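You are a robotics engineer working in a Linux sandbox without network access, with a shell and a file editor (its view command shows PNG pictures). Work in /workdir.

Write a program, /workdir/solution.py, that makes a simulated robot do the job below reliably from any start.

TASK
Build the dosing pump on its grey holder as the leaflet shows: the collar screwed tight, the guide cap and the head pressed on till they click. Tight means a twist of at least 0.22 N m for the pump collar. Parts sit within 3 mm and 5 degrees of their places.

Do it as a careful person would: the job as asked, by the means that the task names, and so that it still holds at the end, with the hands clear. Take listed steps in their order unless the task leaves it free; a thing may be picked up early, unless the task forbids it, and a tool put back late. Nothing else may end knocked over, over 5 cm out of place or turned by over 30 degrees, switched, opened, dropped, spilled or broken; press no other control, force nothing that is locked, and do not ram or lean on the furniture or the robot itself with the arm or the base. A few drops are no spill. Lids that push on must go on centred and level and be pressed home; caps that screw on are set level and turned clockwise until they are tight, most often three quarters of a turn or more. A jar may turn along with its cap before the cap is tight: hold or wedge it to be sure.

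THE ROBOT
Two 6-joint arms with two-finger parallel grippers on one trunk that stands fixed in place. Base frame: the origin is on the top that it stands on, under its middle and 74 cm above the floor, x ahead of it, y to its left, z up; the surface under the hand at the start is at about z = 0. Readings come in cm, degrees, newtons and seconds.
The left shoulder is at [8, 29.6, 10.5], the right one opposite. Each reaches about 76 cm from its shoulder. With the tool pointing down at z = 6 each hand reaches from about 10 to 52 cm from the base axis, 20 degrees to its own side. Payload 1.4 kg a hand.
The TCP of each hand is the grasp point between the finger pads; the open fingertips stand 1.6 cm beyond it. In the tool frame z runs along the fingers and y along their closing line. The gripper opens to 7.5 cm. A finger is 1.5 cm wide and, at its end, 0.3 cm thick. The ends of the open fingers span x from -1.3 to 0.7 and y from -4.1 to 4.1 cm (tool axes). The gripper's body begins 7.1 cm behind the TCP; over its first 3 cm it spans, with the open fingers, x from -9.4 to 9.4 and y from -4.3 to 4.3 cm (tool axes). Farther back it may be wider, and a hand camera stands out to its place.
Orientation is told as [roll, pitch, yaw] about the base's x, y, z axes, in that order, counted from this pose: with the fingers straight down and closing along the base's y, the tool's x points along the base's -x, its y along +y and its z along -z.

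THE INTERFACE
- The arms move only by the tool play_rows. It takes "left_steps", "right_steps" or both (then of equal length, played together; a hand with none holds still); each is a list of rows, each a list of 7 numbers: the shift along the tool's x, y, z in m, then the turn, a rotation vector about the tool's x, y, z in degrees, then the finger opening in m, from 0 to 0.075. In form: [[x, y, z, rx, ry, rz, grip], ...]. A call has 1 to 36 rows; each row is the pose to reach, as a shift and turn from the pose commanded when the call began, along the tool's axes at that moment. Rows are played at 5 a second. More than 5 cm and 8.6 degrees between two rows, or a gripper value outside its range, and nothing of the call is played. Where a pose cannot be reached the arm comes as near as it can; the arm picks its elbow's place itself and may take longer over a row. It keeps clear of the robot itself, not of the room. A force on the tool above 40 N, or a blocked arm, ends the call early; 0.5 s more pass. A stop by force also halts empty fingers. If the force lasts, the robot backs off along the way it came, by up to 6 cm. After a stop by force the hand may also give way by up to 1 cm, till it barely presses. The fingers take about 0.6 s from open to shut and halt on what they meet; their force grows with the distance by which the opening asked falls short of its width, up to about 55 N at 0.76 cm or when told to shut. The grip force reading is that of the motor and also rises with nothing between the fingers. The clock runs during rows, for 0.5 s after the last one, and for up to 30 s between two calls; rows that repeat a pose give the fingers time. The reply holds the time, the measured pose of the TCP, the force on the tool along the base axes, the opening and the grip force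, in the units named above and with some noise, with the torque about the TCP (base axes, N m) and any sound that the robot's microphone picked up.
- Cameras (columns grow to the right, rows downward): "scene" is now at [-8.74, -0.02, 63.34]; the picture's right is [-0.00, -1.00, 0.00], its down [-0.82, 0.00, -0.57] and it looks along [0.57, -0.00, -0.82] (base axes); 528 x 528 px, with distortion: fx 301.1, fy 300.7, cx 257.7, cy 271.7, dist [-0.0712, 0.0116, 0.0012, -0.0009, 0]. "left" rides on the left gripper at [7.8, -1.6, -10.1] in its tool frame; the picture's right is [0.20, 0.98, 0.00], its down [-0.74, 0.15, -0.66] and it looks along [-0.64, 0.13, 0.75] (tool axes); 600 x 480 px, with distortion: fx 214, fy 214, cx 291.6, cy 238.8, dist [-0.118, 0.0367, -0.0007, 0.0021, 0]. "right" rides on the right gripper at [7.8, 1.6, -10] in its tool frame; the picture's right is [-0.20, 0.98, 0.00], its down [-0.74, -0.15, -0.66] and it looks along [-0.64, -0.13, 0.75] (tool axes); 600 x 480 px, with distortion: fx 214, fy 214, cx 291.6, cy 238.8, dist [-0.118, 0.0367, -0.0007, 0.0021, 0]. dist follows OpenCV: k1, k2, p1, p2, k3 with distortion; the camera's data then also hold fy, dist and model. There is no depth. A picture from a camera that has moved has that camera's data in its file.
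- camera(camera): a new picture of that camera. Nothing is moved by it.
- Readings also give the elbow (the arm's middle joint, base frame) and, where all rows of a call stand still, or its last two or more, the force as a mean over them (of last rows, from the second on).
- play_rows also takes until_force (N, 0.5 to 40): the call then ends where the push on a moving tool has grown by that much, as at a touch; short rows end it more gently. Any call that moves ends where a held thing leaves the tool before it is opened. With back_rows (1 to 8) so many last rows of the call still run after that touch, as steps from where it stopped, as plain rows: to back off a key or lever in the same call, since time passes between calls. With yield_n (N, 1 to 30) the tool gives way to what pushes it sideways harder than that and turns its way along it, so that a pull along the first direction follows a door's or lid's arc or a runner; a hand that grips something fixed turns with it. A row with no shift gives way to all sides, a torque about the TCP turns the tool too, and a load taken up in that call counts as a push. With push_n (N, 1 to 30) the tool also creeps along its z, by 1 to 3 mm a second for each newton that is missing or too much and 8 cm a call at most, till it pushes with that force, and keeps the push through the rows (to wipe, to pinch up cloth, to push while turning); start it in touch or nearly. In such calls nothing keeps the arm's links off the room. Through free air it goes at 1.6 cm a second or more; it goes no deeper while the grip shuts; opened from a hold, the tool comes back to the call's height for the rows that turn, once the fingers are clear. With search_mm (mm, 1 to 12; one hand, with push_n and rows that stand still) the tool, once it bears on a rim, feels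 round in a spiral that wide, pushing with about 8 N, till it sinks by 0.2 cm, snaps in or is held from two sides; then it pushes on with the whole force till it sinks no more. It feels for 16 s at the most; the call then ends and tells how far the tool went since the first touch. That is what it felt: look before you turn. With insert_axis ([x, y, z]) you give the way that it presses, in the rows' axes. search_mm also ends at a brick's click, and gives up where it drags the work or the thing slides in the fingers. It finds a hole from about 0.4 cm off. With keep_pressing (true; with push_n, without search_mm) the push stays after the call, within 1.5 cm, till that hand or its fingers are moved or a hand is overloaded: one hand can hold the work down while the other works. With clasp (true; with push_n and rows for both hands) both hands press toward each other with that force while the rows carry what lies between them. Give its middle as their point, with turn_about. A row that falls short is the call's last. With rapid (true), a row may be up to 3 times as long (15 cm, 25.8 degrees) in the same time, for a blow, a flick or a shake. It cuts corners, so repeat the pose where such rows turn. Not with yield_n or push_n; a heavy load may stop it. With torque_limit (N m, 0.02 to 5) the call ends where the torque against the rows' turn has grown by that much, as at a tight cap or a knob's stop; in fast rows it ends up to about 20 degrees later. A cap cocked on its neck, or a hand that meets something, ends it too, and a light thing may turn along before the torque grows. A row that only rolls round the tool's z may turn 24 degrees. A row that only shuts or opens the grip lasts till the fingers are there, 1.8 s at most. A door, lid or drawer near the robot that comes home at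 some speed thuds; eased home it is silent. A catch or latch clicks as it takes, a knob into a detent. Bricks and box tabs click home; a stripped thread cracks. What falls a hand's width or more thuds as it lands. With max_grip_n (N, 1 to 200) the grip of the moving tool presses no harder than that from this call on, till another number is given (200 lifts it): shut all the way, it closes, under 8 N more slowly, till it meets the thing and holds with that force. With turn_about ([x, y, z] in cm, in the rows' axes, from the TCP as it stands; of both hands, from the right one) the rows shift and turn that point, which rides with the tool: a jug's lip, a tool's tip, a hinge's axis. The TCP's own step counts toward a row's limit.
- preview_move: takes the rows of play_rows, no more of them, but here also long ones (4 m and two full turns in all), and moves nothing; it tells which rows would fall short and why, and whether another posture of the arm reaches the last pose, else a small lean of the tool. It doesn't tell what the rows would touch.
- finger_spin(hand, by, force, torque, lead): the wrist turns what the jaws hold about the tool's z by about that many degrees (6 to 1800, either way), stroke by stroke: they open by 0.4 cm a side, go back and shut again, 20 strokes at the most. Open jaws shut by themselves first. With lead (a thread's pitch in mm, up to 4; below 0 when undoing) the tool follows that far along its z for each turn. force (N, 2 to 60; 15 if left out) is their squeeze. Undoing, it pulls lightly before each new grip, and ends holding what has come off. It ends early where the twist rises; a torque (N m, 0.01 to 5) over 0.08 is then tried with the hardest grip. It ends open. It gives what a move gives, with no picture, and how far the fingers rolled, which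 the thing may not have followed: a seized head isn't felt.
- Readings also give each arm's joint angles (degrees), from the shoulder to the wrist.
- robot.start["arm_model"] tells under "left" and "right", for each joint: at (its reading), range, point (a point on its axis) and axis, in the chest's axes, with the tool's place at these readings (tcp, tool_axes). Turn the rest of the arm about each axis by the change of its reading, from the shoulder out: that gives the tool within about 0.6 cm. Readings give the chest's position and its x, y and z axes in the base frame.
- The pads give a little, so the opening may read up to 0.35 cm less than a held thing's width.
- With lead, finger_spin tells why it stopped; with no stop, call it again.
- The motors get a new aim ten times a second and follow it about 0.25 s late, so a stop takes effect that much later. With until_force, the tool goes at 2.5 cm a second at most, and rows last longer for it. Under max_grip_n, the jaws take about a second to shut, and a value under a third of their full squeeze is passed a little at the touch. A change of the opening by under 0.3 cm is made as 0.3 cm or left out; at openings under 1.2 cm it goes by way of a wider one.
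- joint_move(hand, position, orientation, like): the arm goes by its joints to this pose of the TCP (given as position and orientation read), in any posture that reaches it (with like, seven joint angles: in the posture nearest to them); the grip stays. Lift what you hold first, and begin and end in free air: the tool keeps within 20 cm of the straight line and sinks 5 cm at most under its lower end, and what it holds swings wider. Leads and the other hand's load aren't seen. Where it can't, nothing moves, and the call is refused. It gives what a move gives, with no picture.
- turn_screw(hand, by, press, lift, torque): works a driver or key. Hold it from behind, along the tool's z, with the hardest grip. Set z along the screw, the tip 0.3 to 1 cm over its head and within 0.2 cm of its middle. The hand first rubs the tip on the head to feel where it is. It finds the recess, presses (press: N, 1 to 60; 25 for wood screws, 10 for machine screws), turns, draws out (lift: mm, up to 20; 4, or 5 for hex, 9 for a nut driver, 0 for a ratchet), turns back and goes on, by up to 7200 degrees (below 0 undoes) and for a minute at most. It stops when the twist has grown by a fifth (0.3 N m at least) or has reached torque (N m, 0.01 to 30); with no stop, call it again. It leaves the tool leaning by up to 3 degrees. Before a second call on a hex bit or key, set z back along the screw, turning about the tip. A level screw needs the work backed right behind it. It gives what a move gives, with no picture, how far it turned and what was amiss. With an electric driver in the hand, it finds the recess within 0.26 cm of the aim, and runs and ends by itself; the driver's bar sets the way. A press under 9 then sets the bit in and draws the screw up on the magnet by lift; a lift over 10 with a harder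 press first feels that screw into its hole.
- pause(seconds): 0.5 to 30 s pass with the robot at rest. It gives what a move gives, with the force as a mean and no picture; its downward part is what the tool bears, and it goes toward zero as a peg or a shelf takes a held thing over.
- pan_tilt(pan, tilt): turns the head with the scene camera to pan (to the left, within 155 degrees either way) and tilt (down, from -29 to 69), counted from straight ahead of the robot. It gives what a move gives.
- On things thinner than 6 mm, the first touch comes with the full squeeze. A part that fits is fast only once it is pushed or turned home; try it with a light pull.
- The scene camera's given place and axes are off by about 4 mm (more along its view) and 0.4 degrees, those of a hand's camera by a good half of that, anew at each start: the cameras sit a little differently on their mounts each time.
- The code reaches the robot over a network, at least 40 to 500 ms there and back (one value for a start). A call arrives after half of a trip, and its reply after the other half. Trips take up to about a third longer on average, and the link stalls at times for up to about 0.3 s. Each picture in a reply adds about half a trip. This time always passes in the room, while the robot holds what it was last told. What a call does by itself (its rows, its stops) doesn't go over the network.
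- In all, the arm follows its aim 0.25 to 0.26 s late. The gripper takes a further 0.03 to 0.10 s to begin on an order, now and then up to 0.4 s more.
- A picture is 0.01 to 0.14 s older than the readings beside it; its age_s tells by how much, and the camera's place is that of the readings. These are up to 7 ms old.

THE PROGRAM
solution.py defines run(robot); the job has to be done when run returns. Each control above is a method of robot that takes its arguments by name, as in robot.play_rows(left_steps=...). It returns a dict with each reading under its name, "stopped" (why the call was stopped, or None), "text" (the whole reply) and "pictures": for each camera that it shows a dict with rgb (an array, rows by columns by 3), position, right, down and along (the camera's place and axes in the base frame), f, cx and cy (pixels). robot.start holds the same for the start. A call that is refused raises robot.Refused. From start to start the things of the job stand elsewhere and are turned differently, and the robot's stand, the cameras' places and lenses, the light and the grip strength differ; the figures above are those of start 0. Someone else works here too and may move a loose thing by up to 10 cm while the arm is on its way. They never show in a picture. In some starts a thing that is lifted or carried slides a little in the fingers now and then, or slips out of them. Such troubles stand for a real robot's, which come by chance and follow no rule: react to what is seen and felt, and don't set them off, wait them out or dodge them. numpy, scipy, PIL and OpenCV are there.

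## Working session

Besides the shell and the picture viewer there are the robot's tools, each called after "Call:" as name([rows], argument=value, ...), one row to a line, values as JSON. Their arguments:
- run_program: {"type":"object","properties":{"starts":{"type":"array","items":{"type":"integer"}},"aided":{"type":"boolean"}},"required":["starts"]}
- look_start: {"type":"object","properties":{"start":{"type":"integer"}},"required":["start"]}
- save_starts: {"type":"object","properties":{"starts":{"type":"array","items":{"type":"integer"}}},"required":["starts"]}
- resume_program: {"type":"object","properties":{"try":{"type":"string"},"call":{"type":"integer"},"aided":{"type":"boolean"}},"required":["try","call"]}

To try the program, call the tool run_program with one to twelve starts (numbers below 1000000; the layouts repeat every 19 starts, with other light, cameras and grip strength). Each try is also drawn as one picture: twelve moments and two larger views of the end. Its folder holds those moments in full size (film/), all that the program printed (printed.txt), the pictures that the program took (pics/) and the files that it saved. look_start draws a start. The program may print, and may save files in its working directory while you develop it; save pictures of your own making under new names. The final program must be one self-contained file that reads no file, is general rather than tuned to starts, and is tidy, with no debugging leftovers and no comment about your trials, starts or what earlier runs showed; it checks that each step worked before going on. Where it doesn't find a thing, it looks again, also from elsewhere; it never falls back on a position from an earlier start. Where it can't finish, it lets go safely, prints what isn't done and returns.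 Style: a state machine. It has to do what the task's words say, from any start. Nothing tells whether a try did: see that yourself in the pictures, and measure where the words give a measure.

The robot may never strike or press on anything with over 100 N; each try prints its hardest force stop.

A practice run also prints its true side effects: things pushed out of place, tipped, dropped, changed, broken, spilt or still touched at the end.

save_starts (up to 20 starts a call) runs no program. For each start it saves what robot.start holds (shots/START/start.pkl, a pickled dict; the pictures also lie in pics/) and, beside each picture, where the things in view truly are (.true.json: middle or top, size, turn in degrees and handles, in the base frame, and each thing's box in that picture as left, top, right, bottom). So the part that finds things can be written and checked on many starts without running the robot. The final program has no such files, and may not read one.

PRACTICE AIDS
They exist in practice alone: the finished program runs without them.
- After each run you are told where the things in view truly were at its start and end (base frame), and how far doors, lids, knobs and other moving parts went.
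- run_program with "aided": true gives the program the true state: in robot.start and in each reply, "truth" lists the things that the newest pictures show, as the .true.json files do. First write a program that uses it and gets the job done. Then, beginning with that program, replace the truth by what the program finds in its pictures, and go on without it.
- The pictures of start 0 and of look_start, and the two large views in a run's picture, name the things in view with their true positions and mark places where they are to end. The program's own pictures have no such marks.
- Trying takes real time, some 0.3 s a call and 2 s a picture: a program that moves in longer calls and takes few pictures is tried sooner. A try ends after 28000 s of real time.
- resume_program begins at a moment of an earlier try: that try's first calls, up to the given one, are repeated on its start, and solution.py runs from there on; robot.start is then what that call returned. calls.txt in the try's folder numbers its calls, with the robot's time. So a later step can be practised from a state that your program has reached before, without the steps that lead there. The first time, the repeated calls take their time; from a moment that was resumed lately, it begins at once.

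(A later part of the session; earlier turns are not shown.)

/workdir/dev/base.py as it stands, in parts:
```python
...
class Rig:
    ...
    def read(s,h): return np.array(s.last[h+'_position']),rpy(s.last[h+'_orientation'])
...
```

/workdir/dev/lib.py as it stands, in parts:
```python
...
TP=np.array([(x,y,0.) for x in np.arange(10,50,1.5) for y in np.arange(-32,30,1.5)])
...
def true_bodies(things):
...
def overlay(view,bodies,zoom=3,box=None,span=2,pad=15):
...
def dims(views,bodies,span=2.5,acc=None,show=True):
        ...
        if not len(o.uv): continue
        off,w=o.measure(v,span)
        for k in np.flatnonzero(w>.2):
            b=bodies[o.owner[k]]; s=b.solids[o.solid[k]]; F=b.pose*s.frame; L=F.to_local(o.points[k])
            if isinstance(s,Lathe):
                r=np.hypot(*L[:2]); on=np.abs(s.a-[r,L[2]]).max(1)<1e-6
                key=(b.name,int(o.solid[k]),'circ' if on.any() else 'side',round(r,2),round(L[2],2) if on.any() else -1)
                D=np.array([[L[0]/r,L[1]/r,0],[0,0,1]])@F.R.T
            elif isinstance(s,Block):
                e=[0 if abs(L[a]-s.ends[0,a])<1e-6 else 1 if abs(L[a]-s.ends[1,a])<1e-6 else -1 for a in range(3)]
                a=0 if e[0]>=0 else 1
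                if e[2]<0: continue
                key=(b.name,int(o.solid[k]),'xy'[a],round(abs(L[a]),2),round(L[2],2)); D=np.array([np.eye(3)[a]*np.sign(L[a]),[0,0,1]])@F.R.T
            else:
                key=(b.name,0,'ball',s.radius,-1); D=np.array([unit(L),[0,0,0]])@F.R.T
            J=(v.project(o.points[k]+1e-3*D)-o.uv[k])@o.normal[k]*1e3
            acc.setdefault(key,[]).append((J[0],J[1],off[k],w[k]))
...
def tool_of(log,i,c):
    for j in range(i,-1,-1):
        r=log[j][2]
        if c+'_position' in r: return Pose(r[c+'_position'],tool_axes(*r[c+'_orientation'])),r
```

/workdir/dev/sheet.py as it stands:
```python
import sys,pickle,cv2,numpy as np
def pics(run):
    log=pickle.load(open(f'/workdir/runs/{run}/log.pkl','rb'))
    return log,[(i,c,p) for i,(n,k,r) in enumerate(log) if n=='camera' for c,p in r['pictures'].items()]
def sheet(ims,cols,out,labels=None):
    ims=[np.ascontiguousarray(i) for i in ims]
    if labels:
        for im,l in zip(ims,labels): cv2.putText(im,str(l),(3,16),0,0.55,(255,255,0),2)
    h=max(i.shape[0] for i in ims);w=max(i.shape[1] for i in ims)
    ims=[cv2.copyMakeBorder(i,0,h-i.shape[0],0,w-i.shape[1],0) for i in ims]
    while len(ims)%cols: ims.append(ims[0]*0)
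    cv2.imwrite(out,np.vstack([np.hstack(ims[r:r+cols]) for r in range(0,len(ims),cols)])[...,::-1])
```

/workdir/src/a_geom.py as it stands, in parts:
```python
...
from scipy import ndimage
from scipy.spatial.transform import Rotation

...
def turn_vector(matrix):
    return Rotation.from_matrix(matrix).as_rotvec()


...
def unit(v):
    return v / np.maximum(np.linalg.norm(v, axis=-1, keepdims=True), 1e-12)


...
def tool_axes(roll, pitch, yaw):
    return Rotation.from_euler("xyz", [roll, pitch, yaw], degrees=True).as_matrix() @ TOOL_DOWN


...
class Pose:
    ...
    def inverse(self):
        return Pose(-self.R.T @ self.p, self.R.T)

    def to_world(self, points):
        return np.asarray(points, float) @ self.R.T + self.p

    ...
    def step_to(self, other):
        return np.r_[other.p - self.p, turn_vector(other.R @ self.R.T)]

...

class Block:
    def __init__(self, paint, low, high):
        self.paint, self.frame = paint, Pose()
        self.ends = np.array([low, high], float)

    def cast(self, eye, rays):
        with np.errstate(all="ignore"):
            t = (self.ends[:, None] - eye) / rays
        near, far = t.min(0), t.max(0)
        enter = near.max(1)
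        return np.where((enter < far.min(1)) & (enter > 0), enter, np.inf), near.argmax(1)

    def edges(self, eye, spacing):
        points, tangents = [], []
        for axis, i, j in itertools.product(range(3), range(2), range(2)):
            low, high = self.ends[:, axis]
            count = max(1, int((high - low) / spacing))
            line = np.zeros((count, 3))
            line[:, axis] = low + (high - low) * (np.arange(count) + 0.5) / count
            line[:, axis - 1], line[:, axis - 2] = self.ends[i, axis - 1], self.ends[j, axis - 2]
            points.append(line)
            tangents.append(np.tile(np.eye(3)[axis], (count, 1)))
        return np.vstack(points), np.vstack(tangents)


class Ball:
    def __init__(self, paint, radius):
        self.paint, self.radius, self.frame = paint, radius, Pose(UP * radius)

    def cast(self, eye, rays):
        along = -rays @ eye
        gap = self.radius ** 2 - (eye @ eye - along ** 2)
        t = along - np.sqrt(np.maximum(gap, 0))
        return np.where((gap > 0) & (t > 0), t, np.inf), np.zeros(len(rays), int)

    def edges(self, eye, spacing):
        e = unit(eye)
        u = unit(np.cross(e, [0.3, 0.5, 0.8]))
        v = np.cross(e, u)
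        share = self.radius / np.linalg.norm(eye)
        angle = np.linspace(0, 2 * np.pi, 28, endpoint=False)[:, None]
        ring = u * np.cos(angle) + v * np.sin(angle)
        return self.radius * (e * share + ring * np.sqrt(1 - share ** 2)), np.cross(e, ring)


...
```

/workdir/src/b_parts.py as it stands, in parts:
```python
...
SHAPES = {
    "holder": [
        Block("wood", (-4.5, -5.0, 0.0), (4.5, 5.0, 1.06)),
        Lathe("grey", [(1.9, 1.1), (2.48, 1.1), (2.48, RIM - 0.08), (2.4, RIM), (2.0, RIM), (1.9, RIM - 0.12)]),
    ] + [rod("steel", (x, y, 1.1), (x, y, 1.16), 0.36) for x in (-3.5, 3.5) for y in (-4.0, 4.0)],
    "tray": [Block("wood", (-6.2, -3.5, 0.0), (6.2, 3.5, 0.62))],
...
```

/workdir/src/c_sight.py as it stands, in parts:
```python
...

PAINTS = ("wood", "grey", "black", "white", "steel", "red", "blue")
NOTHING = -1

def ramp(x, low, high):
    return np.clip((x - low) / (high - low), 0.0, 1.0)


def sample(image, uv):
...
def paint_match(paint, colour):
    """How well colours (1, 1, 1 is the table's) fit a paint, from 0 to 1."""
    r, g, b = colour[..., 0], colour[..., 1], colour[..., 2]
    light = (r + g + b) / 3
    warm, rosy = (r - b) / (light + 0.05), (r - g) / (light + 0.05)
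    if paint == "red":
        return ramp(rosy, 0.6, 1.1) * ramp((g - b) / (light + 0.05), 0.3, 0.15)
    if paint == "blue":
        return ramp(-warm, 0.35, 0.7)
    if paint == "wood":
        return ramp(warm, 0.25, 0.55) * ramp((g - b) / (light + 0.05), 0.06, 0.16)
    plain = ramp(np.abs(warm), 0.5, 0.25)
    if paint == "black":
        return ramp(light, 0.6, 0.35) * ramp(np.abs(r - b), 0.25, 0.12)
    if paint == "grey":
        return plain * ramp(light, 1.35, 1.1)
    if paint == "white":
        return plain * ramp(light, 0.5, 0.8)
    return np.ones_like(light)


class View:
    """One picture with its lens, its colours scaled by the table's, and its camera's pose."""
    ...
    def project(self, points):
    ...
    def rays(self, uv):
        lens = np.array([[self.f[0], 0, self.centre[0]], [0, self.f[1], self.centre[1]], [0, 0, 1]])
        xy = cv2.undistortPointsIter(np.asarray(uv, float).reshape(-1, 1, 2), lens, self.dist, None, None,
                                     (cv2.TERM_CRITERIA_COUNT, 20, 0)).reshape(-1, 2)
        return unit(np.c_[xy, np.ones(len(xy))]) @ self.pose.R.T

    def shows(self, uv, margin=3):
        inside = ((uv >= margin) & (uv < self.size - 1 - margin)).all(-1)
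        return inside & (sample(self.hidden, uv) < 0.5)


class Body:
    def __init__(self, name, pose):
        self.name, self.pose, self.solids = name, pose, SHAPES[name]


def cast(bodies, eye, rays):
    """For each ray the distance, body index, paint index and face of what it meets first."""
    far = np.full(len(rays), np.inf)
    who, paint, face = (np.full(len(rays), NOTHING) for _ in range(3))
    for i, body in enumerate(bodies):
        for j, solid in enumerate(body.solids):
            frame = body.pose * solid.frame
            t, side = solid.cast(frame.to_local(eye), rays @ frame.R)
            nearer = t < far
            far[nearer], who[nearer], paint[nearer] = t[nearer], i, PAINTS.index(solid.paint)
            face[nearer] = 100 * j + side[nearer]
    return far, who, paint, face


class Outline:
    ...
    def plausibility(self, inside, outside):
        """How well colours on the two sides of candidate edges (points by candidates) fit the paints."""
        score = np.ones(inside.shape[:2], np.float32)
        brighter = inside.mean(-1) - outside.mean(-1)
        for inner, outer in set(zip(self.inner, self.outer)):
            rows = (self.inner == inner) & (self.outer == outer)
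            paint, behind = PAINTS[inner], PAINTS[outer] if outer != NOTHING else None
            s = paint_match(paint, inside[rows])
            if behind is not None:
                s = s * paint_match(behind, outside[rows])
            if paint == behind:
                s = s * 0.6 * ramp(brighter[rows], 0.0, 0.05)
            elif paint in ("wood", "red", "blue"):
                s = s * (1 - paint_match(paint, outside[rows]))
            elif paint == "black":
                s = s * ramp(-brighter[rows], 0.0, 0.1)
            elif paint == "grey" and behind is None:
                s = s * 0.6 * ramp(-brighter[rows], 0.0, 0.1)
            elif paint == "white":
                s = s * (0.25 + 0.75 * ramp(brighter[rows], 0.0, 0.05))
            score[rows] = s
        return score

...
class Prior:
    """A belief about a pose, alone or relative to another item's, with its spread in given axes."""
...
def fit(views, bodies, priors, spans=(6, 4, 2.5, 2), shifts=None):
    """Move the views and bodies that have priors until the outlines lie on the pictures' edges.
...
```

Call:
run_program(starts=[0], aided=true)

```text
start 0: the program ran to its end; ended at 116 s after 38 calls; force stops 0; side effects: none; picture: runs/007_start0/film.png
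truly, at the start (base frame, cm): gasket middle [38.6, 12.5, 1.9], turned -97.0 degrees; pump barrel middle [32.3, 24.0, 4.2], turned 87.0 degrees; valve ball middle [33.7, 7.1, 0.8], turned 131.0 degrees; ball cage middle [40.0, 6.3, 0.9], turned 180.0 degrees; pump spring middle [46.0, 2.5, 1.5], turned 0.0 degrees; piston middle [38.9, -17.6, 3.8], turned -49.0 degrees; pump collar middle [31.6, -24.0, 1.1], turned 85.0 degrees; guide cap middle [23.2, -10.1, 1.0], turned -100.0 degrees; pump head middle [46.2, -11.6, 1.5], turned 69.0 degrees; blue dish soap bottle middle [41.0, 35.0, 6.9], turned -83.0 degrees; green screw cap middle [30.5, 36.0, 1.8], turned -90.0 degrees; blue nozzle middle [27.5, 42.0, 0.9], turned -90.0 degrees; yellow nozzle middle [28.5, 48.0, 0.9], turned -90.0 degrees; leaflet middle [62.8, 1.1, 13.3], turned -91.0 degrees; green dust cover middle [27.5, 55.0, 1.3], turned -90.0 degrees; leaflet middle [61.9, 59.0, 13.3], turned -90.0 degrees
truly, at the end (base frame, cm): gasket middle [38.6, 12.5, 1.9], turned -97.0 degrees; pump barrel middle [32.3, 24.0, 4.2], turned 87.0 degrees; valve ball middle [33.7, 7.1, 0.8], turned 131.0 degrees; ball cage middle [40.0, 6.3, 0.9], turned 180.0 degrees; pump spring middle [46.0, 2.5, 1.5], turned 0.0 degrees; piston middle [38.9, -17.6, 3.8], turned -49.0 degrees; pump collar middle [31.6, -24.0, 1.1], turned 85.0 degrees; guide cap middle [23.2, -10.1, 1.0], turned -100.0 degrees; pump head middle [46.2, -11.6, 1.5], turned 69.0 degrees; blue dish soap bottle middle [41.0, 35.0, 6.9], turned -83.0 degrees; green screw cap middle [30.5, 36.0, 1.8], turned -90.0 degrees; blue nozzle middle [27.5, 42.0, 0.9], turned -90.0 degrees; leaflet middle [62.8, 1.1, 13.3], turned -91.0 degrees; yellow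 nozzle middle [28.5, 48.0, 0.9], turned -90.0 degrees; green dust cover middle [27.5, 55.0, 1.3], turned -90.0 degrees; leaflet middle [61.9, 59.0, 13.3], turned -90.0 degrees
dither1 11.0 [ 0.02 -0.13 -0.27] [-0.05  0.44 -0.12  0.37  0.27  0.14]
dither1 16.9 [-0.01 -0.11 -0.42] [-0.16  0.17  0.63 -0.3  -0.21 -0.23]
dither1 22.8 [-0.15  0.02  0.03] [ 0.18 -0.09  0.03  0.16  0.04  0.08]
dither1 28.6 [-0.18  0.01  0.31] [ 0.25 -0.38 -0.16  0.34  0.16  0.14]
dither1 34.5 [ 0.02  0.08 -0.38] [ 0.15  0.56  0.03 -0.09  0.27  0.13]
dither1 40.4 [ 0.05 -0.09 -0.19] [-0.21  0.27 -0.    0.13 -0.23 -0.28]
dither2 46.2 [-0.09  0.02 -0.22] [0.12 0.24 0.1  0.06 0.05 0.11]
dither2 52.1 [-0.09 -0.09 -0.32] [-0.03  0.21  0.31  0.08 -0.12 -0.02]
dither2 57.9 [ 0.03 -0.04  0.04] [-0.06 -0.01 -0.09  0.09 -0.01 -0.23]
dither2 63.8 [-0.01 -0.06 -0.23] [-0.04  0.22  0.14  0.04  0.03  0.06]
dither2 69.8 [ 0.02 -0.07 -0.27] [-0.08  0.25  0.18 -0.04  0.05  0.11]
dither2 75.6 [ 0.01 -0.09 -0.08] [-0.09  0.04  0.08  0.08  0.01  0.01]
ff0 77.3 [-0.09 -0.02  0.21] [ 0.04 -0.3  -0.03  0.13 -0.04  0.13]
ff1 78.9 [-0.02 -0.01  0.06] [-0.03 -0.23  0.21 -0.19 -0.07  0.07]
ff2 80.6 [-0.01 -0.03  0.07] [-0.05 -0.14  0.06 -0.02 -0.03  0.14]
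ff3 82.2 [ 0.05 -0.05  0.09] [-0.15 -0.08 -0.07  0.05 -0.12 -0.04]
ff0 83.9 [-0.06  0.03 -0.17] [ 0.06  0.12  0.19 -0.11 -0.03  0.15]
ff1 85.6 [-0.07  0.04 -0.13] [ 0.08  0.13  0.09 -0.02 -0.02  0.17]
ff2 87.2 [0.14 0.03 0.05] [-0.14  0.18 -0.32  0.04 -0.1  -0.21]
ff3 88.9 [-0.14  0.02 -0.03] [ 0.17 -0.09  0.16  0.03  0.03  0.07]
ff0 90.5 [ 0.05 -0.16 -0.12] [-0.21 -0.03  0.27 -0.04 -0.04 -0.09]
ff1 92.2 [-0.02  0.12  0.18] [ 0.15 -0.08 -0.23  0.01  0.02  0.05]
ff2 93.9 [ 0.01 -0.2  -0.14] [-0.16 -0.07  0.34  0.03  0.08 -0.05]
ff3 95.5 [0.01 0.13 0.21] [ 0.16 -0.01 -0.39  0.1   0.08 -0.03]
ff0 97.2 [ 0.05 -0.01  0.17] [-0.04 -0.09 -0.22  0.11 -0.   -0.21]
ff1 98.8 [0.03 0.04 0.04] [ 0.04  0.03 -0.1  -0.03  0.03 -0.14]
ff2 100.5 [0.01 0.02 0.05] [ 0.04 -0.03 -0.04 -0.03  0.03 -0.14]
ff3 102.2 [-0.    0.03  0.06] [ 0.11 -0.03 -0.07 -0.01  0.16 -0.08]
ff0 103.8 [-0.2  -0.    0.08] [ 0.13  0.1  -0.42  0.71 -0.19  0.04]
ff1 105.5 [-0.   -0.09 -0.05] [-0.17 -0.08  0.19 -0.01 -0.23 -0.06]
ff2 107.1 [-0.12  0.08 -0.09] [ 0.16  0.02  0.15 -0.07 -0.12 -0.03]
ff3 108.8 [ 0.08 -0.04  0.  ] [-0.16 -0.06  0.09 -0.13 -0.08  0.04]
ff0 110.5 [-0.13 -0.07 -0.23] [ 0.03 -0.07  0.54 -0.17 -0.13 -0.06]
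ff1 112.1 [-0.11 -0.12  0.08] [-0.04 -0.16 -0.03  0.39 -0.12 -0.03]
ff2 113.8 [0.03 0.08 0.11] [ 0.09 -0.08 -0.08 -0.14  0.1  -0.01]
ff3 115.4 [-0.09 -0.1  -0.13] [-0.04 -0.23  0.57 -0.24 -0.12 -0.03]
```

```bash
cd /workdir
ls -l --time-style=full-iso runs/007_start0 runs/005_start0 | cut -c30-; cd dev; cat > t6.py <<'E'
from lib import *
log,P=pics('005_start0'); D={i:p for i,c,p in P}
v=View(D[75],TP); v.pose=tool_of(log,0,'right')[0].inverse()*View(log[0][2]['pictures']['right'],TP).stated; M=v.pose
g=v.colour.mean(-1)
for row in range(204,325,8):
    line=g[row,215:365]; d=np.flatnonzero(line<.68); 
    seg=np.split(d,np.flatnonzero(np.diff(d)>3)+1); seg=[s for s in seg if s[0]<=73<=s[-1]]
    if not seg: continue
    a,b=seg[0][0]+214.5,seg[0][-1]+215.5
    r=v.rays(np.array([[a,row],[b,row]])); print(row,M.p+r*((.85-M.p[0])/r[:,:1])[:,0:1][:,:],sep=' ') if 0 else print(row,(M.p+r*((.85-M.p[0])/r[:,:1]))[:,1:].ravel())
for h in('right','left'):
    ims=[]
    for s in range(19):
        d=pickle.load(open(f'/workdir/shots/{s}/start.pkl','rb')); p=d['pictures'][h]
        m=Pose(d[h+'_position'],tool_axes(*d[h+'_orientation'])).inverse()*View(p,TP).stated
        if s<8: print(h,s,m.p,np.degrees(turn_vector(m.R)),p['f'],p['cx'],p['cy'],p['dist'][:2])
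E
python3 t6.py
```

```text
1402 1970-01-01 00:00:00.000000000 +0000 calls.txt
4096 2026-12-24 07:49:31.748898673 +0000 film
7394 1970-01-01 00:00:00.000000000 +0000 film.png
3509 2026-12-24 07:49:24.820898419 +0000 log.pkl
4096 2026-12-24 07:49:24.345781321 +0000 pics
1068 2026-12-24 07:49:24.820898419 +0000 printed.txt
2630 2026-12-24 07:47:55.597165601 +0000 solution.py



760 1970-01-01 00:00:00.000000000 +0000 calls.txt
096 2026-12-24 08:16:41.300958231 +0000 film
524 1970-01-01 00:00:00.000000000 +0000 film.png
512 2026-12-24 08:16:31.136957860 +0000 log.pkl
096 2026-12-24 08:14:52.223129692 +0000 pics
449 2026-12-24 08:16:31.124957859 +0000 printed.txt
278 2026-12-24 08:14:51.649444086 +0000 solution.py
204 [-0.26  1.43  0.12  1.3 ]
212 [-0.42  0.58  0.31  0.36]
220 [-0.51 -0.21  0.47 -0.48]
228 [-0.65 -0.91  0.62 -1.24]
236 [-0.83 -1.54  0.91 -1.96]
244 [-1.05 -2.12  1.17 -2.6 ]
252 [-1.26 -2.65  1.45 -3.2 ]
260 [-1.51 -3.15  1.83 -3.77]
268 [-1.74 -3.61  2.69 -4.39]
276 [-1.91 -4.05  2.91 -4.85]
284 [-2.07 -4.48  2.76 -5.21]
292 [-2.18 -4.88  2.64 -5.55]
300 [-2.24 -5.27  2.5  -5.88]
308 [-2.25 -5.64  2.37 -6.18]
316 [-2.26 -5.99  2.71 -6.54]
324 [-2.27 -6.33  2.64 -6.82]
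right 0 [  7.78   1.64 -10.11] [-29.51 -36.33  96.76] 214.0 291.6 238.8 [-0.12  0.04]
right 1 [  7.88   1.64 -10.11] [-29.62 -36.24  96.76] 214.0 291.6 238.8 [-0.12  0.04]
right 2 [  7.86   1.54 -10.13] [-29.55 -36.29  96.69] 214.0 291.6 238.8 [-0.12  0.04]
right 3 [  7.79   1.64 -10.12] [-29.45 -36.31  96.8 ] 214.0 291.6 238.8 [-0.12  0.04]
right 4 [  7.77   1.62 -10.1 ] [-29.44 -36.16  96.91] 214.0 291.6 238.8 [-0.12  0.04]
right 5 [  7.88   1.59 -10.1 ] [-29.56 -36.23  96.74] 214.0 291.6 238.8 [-0.12  0.04]
right 6 [  7.9    1.65 -10.11] [-29.43 -36.24  96.84] 214.0 291.6 238.8 [-0.12  0.04]
right 7 [  7.77   1.62 -10.12] [-29.64 -36.37  96.78] 214.0 291.6 238.8 [-0.12  0.04]
left 0 [  7.78  -1.55 -10.05] [-34.31 -27.97  74.67] 214.0 291.6 238.8 [-0.12  0.04]
left 1 [  7.9   -1.75 -10.03] [-34.43 -28.02  74.57] 214.0 291.6 238.8 [-0.12  0.04]
left 2 [  7.75  -1.72 -10.02] [-34.39 -27.97  74.64] 214.0 291.6 238.8 [-0.12  0.04]
left 3 [  7.82  -1.55 -10.05] [-34.28 -27.98  74.69] 214.0 291.6 238.8 [-0.12  0.04]
left 4 [  7.77  -1.46 -10.04] [-34.28 -27.88  74.82] 214.0 291.6 238.8 [-0.12  0.04]
left 5 [  7.72  -1.74 -10.05] [-34.38 -27.89  74.62] 214.0 291.6 238.8 [-0.12  0.04]
left 6 [  7.86  -1.73 -10.04] [-34.27 -27.97  74.69] 214.0 291.6 238.8 [-0.12  0.04]
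left 7 [  7.77  -1.54 -10.02] [-34.44 -28.07  74.61] 214.0 291.6 238.8 [-0.12  0.04]
```

```bash
cd /workdir; python3 - <<'E'
s=open('src/a_geom.py').read()
s=s.replace("from scipy.spatial.transform import Rotation","from scipy.spatial import ConvexHull\nfrom scipy.spatial.transform import Rotation")
a=s.index("class Block:"); b=s.index("class Ball:")
s=s[:a]+'''class Hull:
    """The convex solid around some corners."""

    def __init__(self, paint, corners):
        self.paint, self.frame = paint, Pose()
        self.corners = np.array(corners, float)
        hull = ConvexHull(self.corners)
        self.planes = np.unique(np.round(hull.equations, 9), axis=0)
        self.sides = [(np.intersect1d(hull.simplices[i], hull.simplices[j]), hull.equations[[i, j]])
                      for i, around in enumerate(hull.neighbors) for j in around if i < j]

    def cast(self, eye, rays):
        facing = rays @ self.planes[:, :3].T
        with np.errstate(all="ignore"):
            t = -(self.planes[:, :3] @ eye + self.planes[:, 3]) / facing
        enter, leave = np.where(facing < 0, t, -np.inf), np.where(facing > 0, t, np.inf).min(1)
        first = enter.max(1)
        return np.where((first < leave) & (first > 0), first, np.inf), enter.argmax(1)

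    def edges(self, eye, spacing):
        points, tangents = [np.zeros((0, 3))], [np.zeros((0, 3))]
        for ends, planes in self.sides:
            if np.prod(planes @ np.r_[eye, 1.0]) < 0:
                a, b = self.corners[ends]
                count = int(np.linalg.norm(b - a) / spacing + 0.7)
                points.append(a + np.outer((np.arange(count) + 0.5) / max(count, 1), b - a))
                tangents.append(np.tile(unit(b - a), (count, 1)))
        return np.vstack(points), np.vstack(tangents)


'''+s[b:]+'''

def block(paint, low, high):
    return Hull(paint, list(itertools.product(*zip(low, high))))
'''
open('src/a_geom.py','w').write(s)
s=open('src/b_parts.py').read().replace("Block(","block(")
s+='''
# Cuts across a finger, in the tool frame: z, x of its far edge, x of its near edge, thickness.
FINGER = [(1.6, -0.2, 0.5, 0.16), (1.2, -0.55, 0.72, 0.26), (-1.2, -2.3, 0.75, 0.68), (-4.6, -5.0, 0.8, 2.1),
          (-6.3, -5.0, 0.8, 2.3)]


def finger_solids(opening):
    solids = []
    for side, cuts in itertools.product((-1, 1), (FINGER[:3], FINGER[2:])):
        solids.append(Hull("hand", [(x, side * (opening / 2 + y), z) for z, far, near, thickness in cuts
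                                    for x in (far, near) for y in (0, thickness)]))
    return solids
'''
open('src/b_parts.py','w').write(s)
s=open('src/c_sight.py').read()
s=s.replace('"red", "blue")\nNOTHING','"red", "blue", "hand")\nNOTHING')
s=s.replace('''    if paint == "grey":
        return plain''','''    if paint in ("grey", "hand"):
        return plain''')
s=s.replace('''elif paint == "black":
                s =''','''elif paint in ("black", "hand"):
                s =''')
s=s.replace('''    def __init__(self, name, pose):
        self.name, self.pose, self.solids = name, pose, SHAPES[name]
''','''    traced = True

    def __init__(self, name, pose, solids=None):
        self.name, self.pose, self.solids = name, pose, solids or SHAPES[name]


class Fingers:
    """The fingers that ride with a hand camera; they only hide things."""

    name, traced = "fingers", False

    def __init__(self, view, mount, opening):
        self.view, self.offset, self.solids = view, mount.inverse(), finger_solids(opening)

    @property
    def pose(self):
        return self.view.pose * self.offset
''')
s=s.replace("            for j, solid in enumerate(body.solids):\n                frame = body.pose * solid.frame\n                step","            for j, solid in enumerate(body.solids if body.traced else ()):\n                frame = body.pose * solid.frame\n                step")
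open('src/c_sight.py','w').write(s)
s=open('dev/lib.py').read().replace("elif isinstance(s,Block):","elif isinstance(s,Hull): continue\n            elif 0:")
open('dev/lib.py','w').write(s)
E
cd dev; cat > t6.py <<'E'
from lib import *
ims=[]
for h in('right','left'):
    E=[]
    for s in range(19):
        d=pickle.load(open(f'/workdir/shots/{s}/start.pkl','rb')); p=d['pictures'][h]
        v=View(p,TP); m=Pose(d[h+'_position'],tool_axes(*d[h+'_orientation'])).inverse()*v.stated
        v.pose=m; F=Body('f',Pose(),finger_solids(7.5))
        v.hidden[290:]=1
        r=fit([v],[F],[Prior(v,m,.3,.3)],spans=(8,6,4,3,2))
        e=m.step_to(v.pose); E.append(np.r_[e[:3],np.degrees(e[3:]),r[v,F][0],v.pose.p])
        if s in(0,3): v.hidden[:]=0; ims.append(overlay(v,[F],2.4,box=[130,180,480,350],span=4))
    E=np.array(E); print(h,E[:6],'\nmean',E.mean(0),'\nsd',E.std(0))
sheet(ims,2,'/workdir/view/a.png')
print([pickle.load(open(f'/workdir/shots/{s}/start.pkl','rb'))['pictures']['scene']['f'] for s in range(6)])
E
python3 t6.py
```

```text
right [[ -0.01   0.08  -0.13  -0.04  -0.6    0.11   0.89   7.77   1.72 -10.24]
 [  0.21   0.07  -0.2    0.01  -0.6    0.1    0.8    8.09   1.71 -10.31]
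 [  0.28  -0.01   0.13  -0.19  -0.51   0.2    0.87   8.13   1.53 -10.  ]
 [  0.1    0.12   0.21  -0.33  -0.17   0.12   0.44   7.89   1.77  -9.92]
 [  0.06  -0.11   0.36   0.1   -0.59   0.03   0.92   7.83   1.51  -9.74]
 [ -0.03   0.11  -0.07  -0.02  -0.55   0.08   0.87   7.85   1.7  -10.17]] 
mean [  0.1    0.04   0.11   0.01  -0.58   0.07   0.84   7.92   1.66 -10.  ] 
sd [0.19 0.1  0.2  0.13 0.14 0.07 0.1  0.19 0.1  0.2 ]
left [[  0.32  -0.23  -0.29  -0.09  -0.55  -0.1    0.86   8.1   -1.77 -10.34]
 [  0.2    0.24  -0.29  -0.27  -0.63  -0.06   0.88   8.1   -1.51 -10.32]
 [  0.    -0.05   0.02  -0.49  -0.59   0.09   0.75   7.76  -1.76 -10.  ]
 [  0.02  -0.02   0.    -0.52  -0.6    0.16   0.82   7.85  -1.57 -10.04]
 [  0.03   0.05   0.13  -0.29  -0.48   0.03   0.87   7.8   -1.41  -9.91]
 [  0.26  -0.24  -0.07  -0.11  -0.55  -0.03   0.89   7.98  -1.97 -10.12]] 
mean [  0.24   0.01  -0.15  -0.25  -0.55  -0.02   0.86   8.03  -1.65 -10.19] 
sd [0.17 0.18 0.21 0.13 0.06 0.08 0.04 0.16 0.19 0.21]
[301.1, 279.2, 299.0, 251.6, 308.2, 272.0]
```

View /workdir/view/a.png

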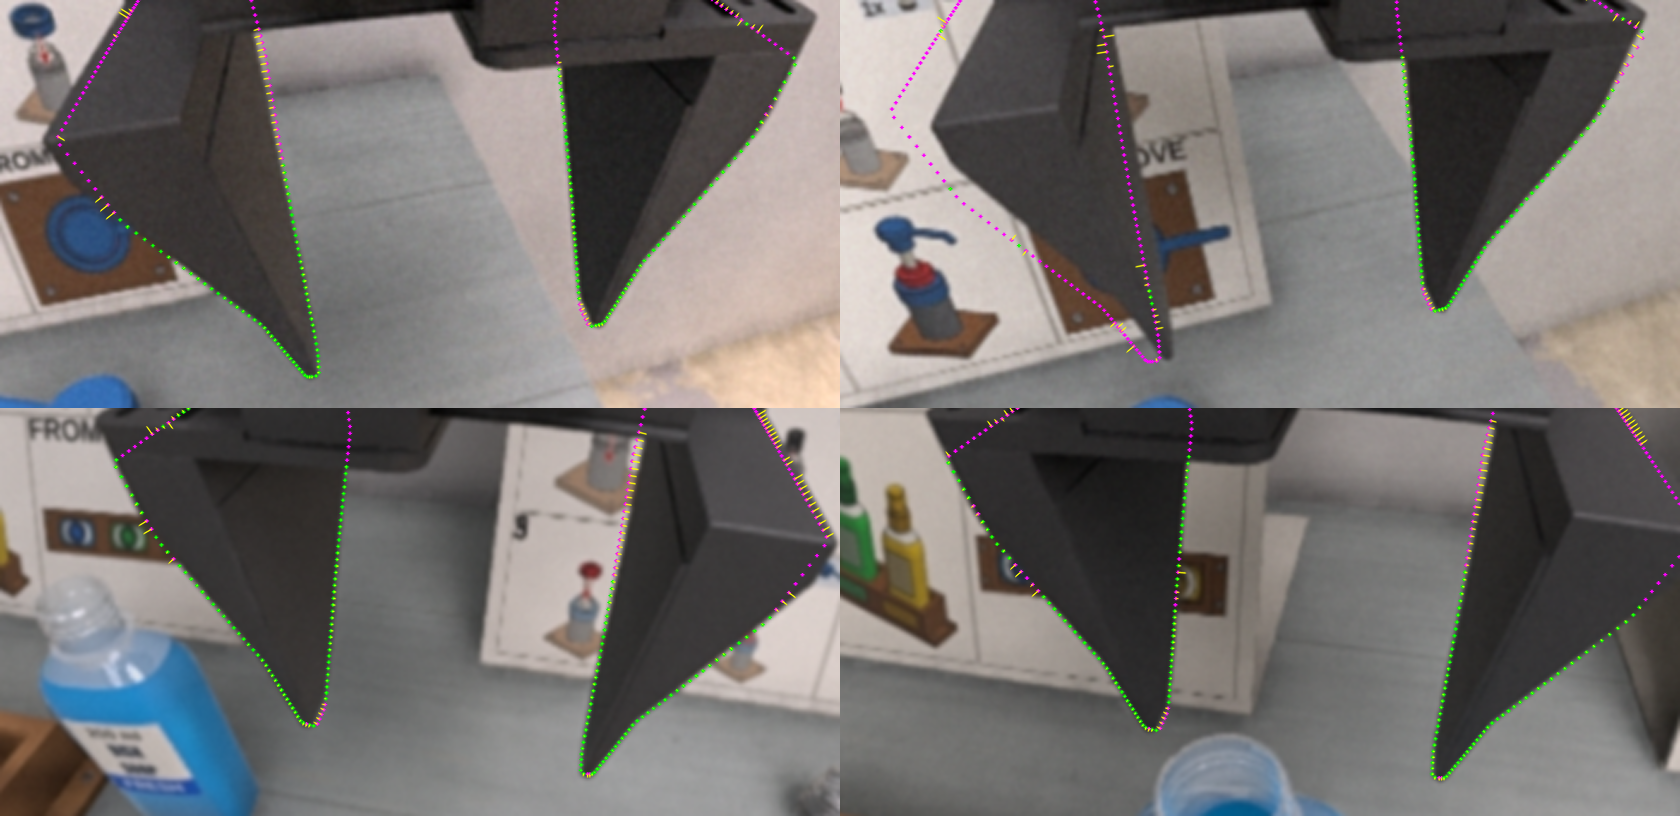

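```bash
cd /workdir; cat > src/d_find.py <<'E'


# ---------------------------------------------------------------- finding things

def evidence_maps(view):
    """For each paint a map of how much a pixel stands out from the table in that paint."""
    if not hasattr(view, "evidence"):
        colour = view.colour
        light = colour.mean(-1)
        small = np.clip(light[::4, ::4] * 100, 0, 255).astype(np.uint8)
        ground = cv2.medianBlur(small, 31 if view.pose.p[2] < 45 else 13).astype(np.float32) / 100
        ratio = light / np.maximum(cv2.resize(ground, tuple(view.size)), 0.2)
        maps = {paint: paint_match(paint, colour) for paint in ("red", "blue", "wood")}
        plain = ramp(np.ptp(colour, axis=-1) / (light + 0.05), 0.4, 0.2)
        ripple = cv2.GaussianBlur(np.abs(ratio - cv2.GaussianBlur(ratio, (0, 0), 1.6)), (0, 0), 1.0)
        maps["white"] = ramp(ratio, 1.02, 1.14) * plain
        maps["black"] = ramp(ratio, 0.7, 0.45) * ramp(np.ptp(colour, axis=-1), 0.2, 0.1)
        maps["grey"] = ramp(ratio, 1.05, 0.9) * plain
        maps["steel"] = ramp(ripple, 0.012, 0.045) * (1 - cv2.dilate(np.maximum(maps["red"], maps["blue"]), None))
        maps["table"] = ramp(np.abs(ratio - 0.93), 0.35, 0.2) * plain
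        view.evidence = {paint: image.astype(np.float32) for paint, image in maps.items()}
    return view.evidence


def extent(solids):
    """Radius and height of the upright cylinder around some solids."""
    points = np.vstack([s.frame.to_world(s.edges(np.array([70.0, 50.0, 9.0]), 0.5)[0]) for s in solids])
    return np.hypot(points[:, 0], points[:, 1]).max(), points[:, 2].max()


def pattern(solids, elevation, blur):
    """Spots on and around a shape's silhouette, as cm across and up from its foot, and their paints."""
    radius, height = extent(solids)
    step = max(0.12, np.sqrt(radius * (height + radius)) / 14)
    rim = blur + max(2 * step, 0.4)
    s, c = np.sin(np.radians(elevation)), np.cos(np.radians(elevation))
    u, v = np.meshgrid(np.arange(-radius - rim, radius + rim, step),
                       np.arange(-radius * s - rim, height * c + radius * s + rim, step))
    eye = 500.0 * np.array([-c, 0, s])
    spots = np.stack([v * s, u, v * c], -1).reshape(-1, 3)
    paint = cast([Body("", Pose(), solids)], eye, unit(spots - eye))[2].reshape(u.shape)
    away = ndimage.distance_transform_edt(paint == NOTHING) * step
    used = (away == 0) | ((away > blur) & (away <= rim))
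    return np.c_[u[used], v[used]], paint[used]


def match_upright(view, solids, feet):
    """How well the picture shows the shape standing at each of the given foot points, 0 to 1."""
    maps = evidence_maps(view)
    sight = unit(feet + UP * extent(solids)[1] / 2 - view.pose.p)
    side = unit(np.cross(UP, sight))
    axes = np.stack([side, np.cross(sight, side)], 1)
    band = np.round(np.degrees(np.arcsin(-sight[:, 2])) / 10) * 10
    score = np.zeros(len(feet))
    for elevation in np.unique(band):
        rows = np.flatnonzero(band == elevation)
        pixel = np.median(np.linalg.norm(feet[rows] - view.pose.p, axis=1)) / view.f[0]
        spots, paints = pattern(solids, elevation, 2.0 * pixel)
        uv = view.project(feet[rows, None] + spots @ axes[rows])
        seen = view.shows(uv).astype(np.float32)

        def mean(paint, columns):
            weight = seen[:, columns]
            return (sample(maps[paint], uv[:, columns]) * weight).sum(1) / (weight.sum(1) + 0.1 * columns.sum())

        around = paints == NOTHING
        own = [i for i in np.unique(paints) if i != NOTHING]
        fits = [np.maximum(mean(PAINTS[i], paints == i) - mean(PAINTS[i], around), 0) for i in own]
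        score[rows] = np.prod(fits, axis=0) ** (1 / len(own)) * (0.4 + 0.6 * mean("table", around))
    return score


def search_upright(view, solids, low, high, z=0.0, count=4):
    """The best places, as (score, foot point), for the shape within a rectangle of the table."""
    maps = evidence_maps(view)
    radius, height = extent(solids)
    step = float(np.clip(radius / 4, 0.25, 0.5))
    x, y = np.meshgrid(np.arange(low[0], high[0], step), np.arange(low[1], high[1], step))
    feet = np.stack([x, y, 0 * x + z], -1)
    top = solids[0].frame.to_world(solids[0].edges(np.array([70.0, 50.0, 9.0]), radius)[0])
    uv = view.project(feet[:, :, None] + top * [0.8, 0.8, 1.0])
    hint = (sample(maps[solids[0].paint], uv) * view.shows(uv)).mean(-1)
    likely = hint > 0.2
    score = np.zeros(x.shape)
    if likely.any():
        score[likely] = match_upright(view, solids, feet[likely])
    peaks = (score == ndimage.maximum_filter(score, int(2.5 / step))) & (score > 0.05)
    return sorted(zip(score[peaks], feet[peaks]), key=lambda found: -found[0])[:count]
E
cd dev; cat > t7.py <<'E'
from lib import *
import time
for s in range(19):
    d=pickle.load(open(f'/workdir/shots/{s}/start.pkl','rb')); v=View(d['pictures']['scene'],TP)
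    B=true_bodies(json.load(open(f'/workdir/shots/{s}/pics/000_scene.true.json'))['things']); t=time.time(); out=[]
    f=search_upright(v,SHAPES['holder'][:2],(15,-20),(50,20)); out.append(f'H{f[0][1][:2]} {f[0][0]:.2f}/{f[1][0] if len(f)>1 else 0:.2f}')
    for n,b in B.items():
        f=search_upright(v,SHAPES[n][:1] if n=='head' else SHAPES[n],(5,-38),(56,34),b.pose.p[2])
        good=[x[0] for x in f if np.linalg.norm(x[1]-b.pose.p)<1.6]; bad=[x[0] for x in f if np.linalg.norm(x[1]-b.pose.p)>=1.6]
        g,w=max(good+[0]),max(bad+[0]); out.append(f"{n[:4]} {g*100:2.0f}/{w*100:2.0f}{'!' if w>=g else ' '}")
    print(s,' '.join(out),f'{time.time()-t:.1f}s')
E
python3 t7.py
```

```text
0 H[32.5  0. ] 0.53/0.06 gask  0/22! barr 79/50  ball  0/60! cage 67/56  spri 72/56  pist 43/31  coll 66/21  cap 69/40  head 72/39  6.6s
1 H[33.  1.] 0.54/0.13 gask  0/20! barr  0/49! ball  0/53! cage 68/60  spri 74/56  pist  0/30! coll 59/23  cap 68/39  head 68/28  4.4s
2 H[33.  0.] 0.51/0.19 gask  0/18! barr 63/50  ball 80/52  cage 66/69! spri 74/61  pist 35/27  coll 64/19  cap 64/37  head 70/28  5.4s
3 H[28.5 -4. ] 0.55/0.16 gask  0/19! barr 65/45  ball 75/59  cage 62/69! spri 51/56! pist  0/28! coll 67/32  cap 68/38  head 68/39  5.8s
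4 H[33.  -0.5] 0.53/0.09 gask 19/17  barr  0/51! ball 65/50  cage 44/70! spri 59/50  pist 31/31  coll 65/21  cap 63/30  head 70/39  5.2s
5 H[32.5  0. ] 0.54/0.12 gask  0/19! barr 60/45  ball 83/67  cage 67/70! spri 68/59  pist 34/33  coll 58/33  cap 65/36  head 66/39  6.0s
6 H[33.5 -5.5] 0.54/0.13 gask  0/21! barr  0/51! ball 79/51  cage 64/76! spri 75/56  pist  0/27! coll 62/35  cap 64/35  head 73/39  5.0s
7 H[29. -5.] 0.51/0.13 gask  0/21! barr 41/48! ball 82/48  cage 64/68! spri 73/55  pist  0/28! coll 58/33  cap 66/40  head 65/39  5.8s
8 H[33.   0.5] 0.55/0.11 gask  0/26! barr 66/47  ball 83/53  cage 61/71! spri 74/48  pist  0/34! coll 65/25  cap 66/38  head 70/27  7.1s
9 H[32.   0.5] 0.53/0.11 gask  0/18! barr  0/50! ball 70/53  cage 59/57  spri 70/56  pist  0/27! coll 64/26  cap 67/36  head 69/22  5.0s
10 H[34.  0.] 0.58/0.19 gask  0/20! barr  0/51! ball 79/48  cage 64/62  spri 74/52  pist  0/32! coll 63/21  cap 67/40  head 65/39  5.7s
11 H[32.5 -4.5] 0.55/0.14 gask  0/22! barr  0/55! ball 81/46  cage 53/74! spri 71/46  pist  0/27! coll 65/34  cap 61/33  head 62/40  6.1s
12 H[32.5 -0.5] 0.51/0.11 gask  0/19! barr  0/50! ball 77/62  cage 71/68  spri 64/57  pist 59/32  coll 63/20  cap 70/40  head 72/38  5.7s
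13 H[33.  0.] 0.56/0.05 gask  0/18! barr  0/51! ball 54/55! cage 66/70! spri 67/53  pist  0/32! coll 66/22  cap 66/40  head 69/32  5.7s
14 H[33.   0.5] 0.53/0.12 gask  0/24! barr  0/51! ball 77/50  cage 60/75! spri 62/57  pist  0/32! coll 66/22  cap 65/36  head 70/29  6.0s
15 H[33.  -0.5] 0.57/0.13 gask  0/22! barr  0/51! ball 64/51  cage 56/63! spri 54/49  pist  0/31! coll 62/26  cap 65/38  head 70/40  5.8s
16 H[33. -5.] 0.55/0.19 gask  0/21! barr 54/49  ball 79/53  cage 58/59! spri 76/56  pist  0/27! coll 65/35  cap 64/36  head 67/40  5.7s
17 H[33.  -0.5] 0.56/0.10 gask  0/22! barr 38/49! ball 66/49  cage 58/73! spri 67/54  pist  0/32! coll 64/20  cap 61/36  head 67/41  6.2s
18 H[33.   0.5] 0.51/0.10 gask  0/23! barr 60/42  ball  0/53! cage 71/64  spri 70/58  pist 38/35  coll 68/26  cap 59/37  head 72/34  5.7s
```

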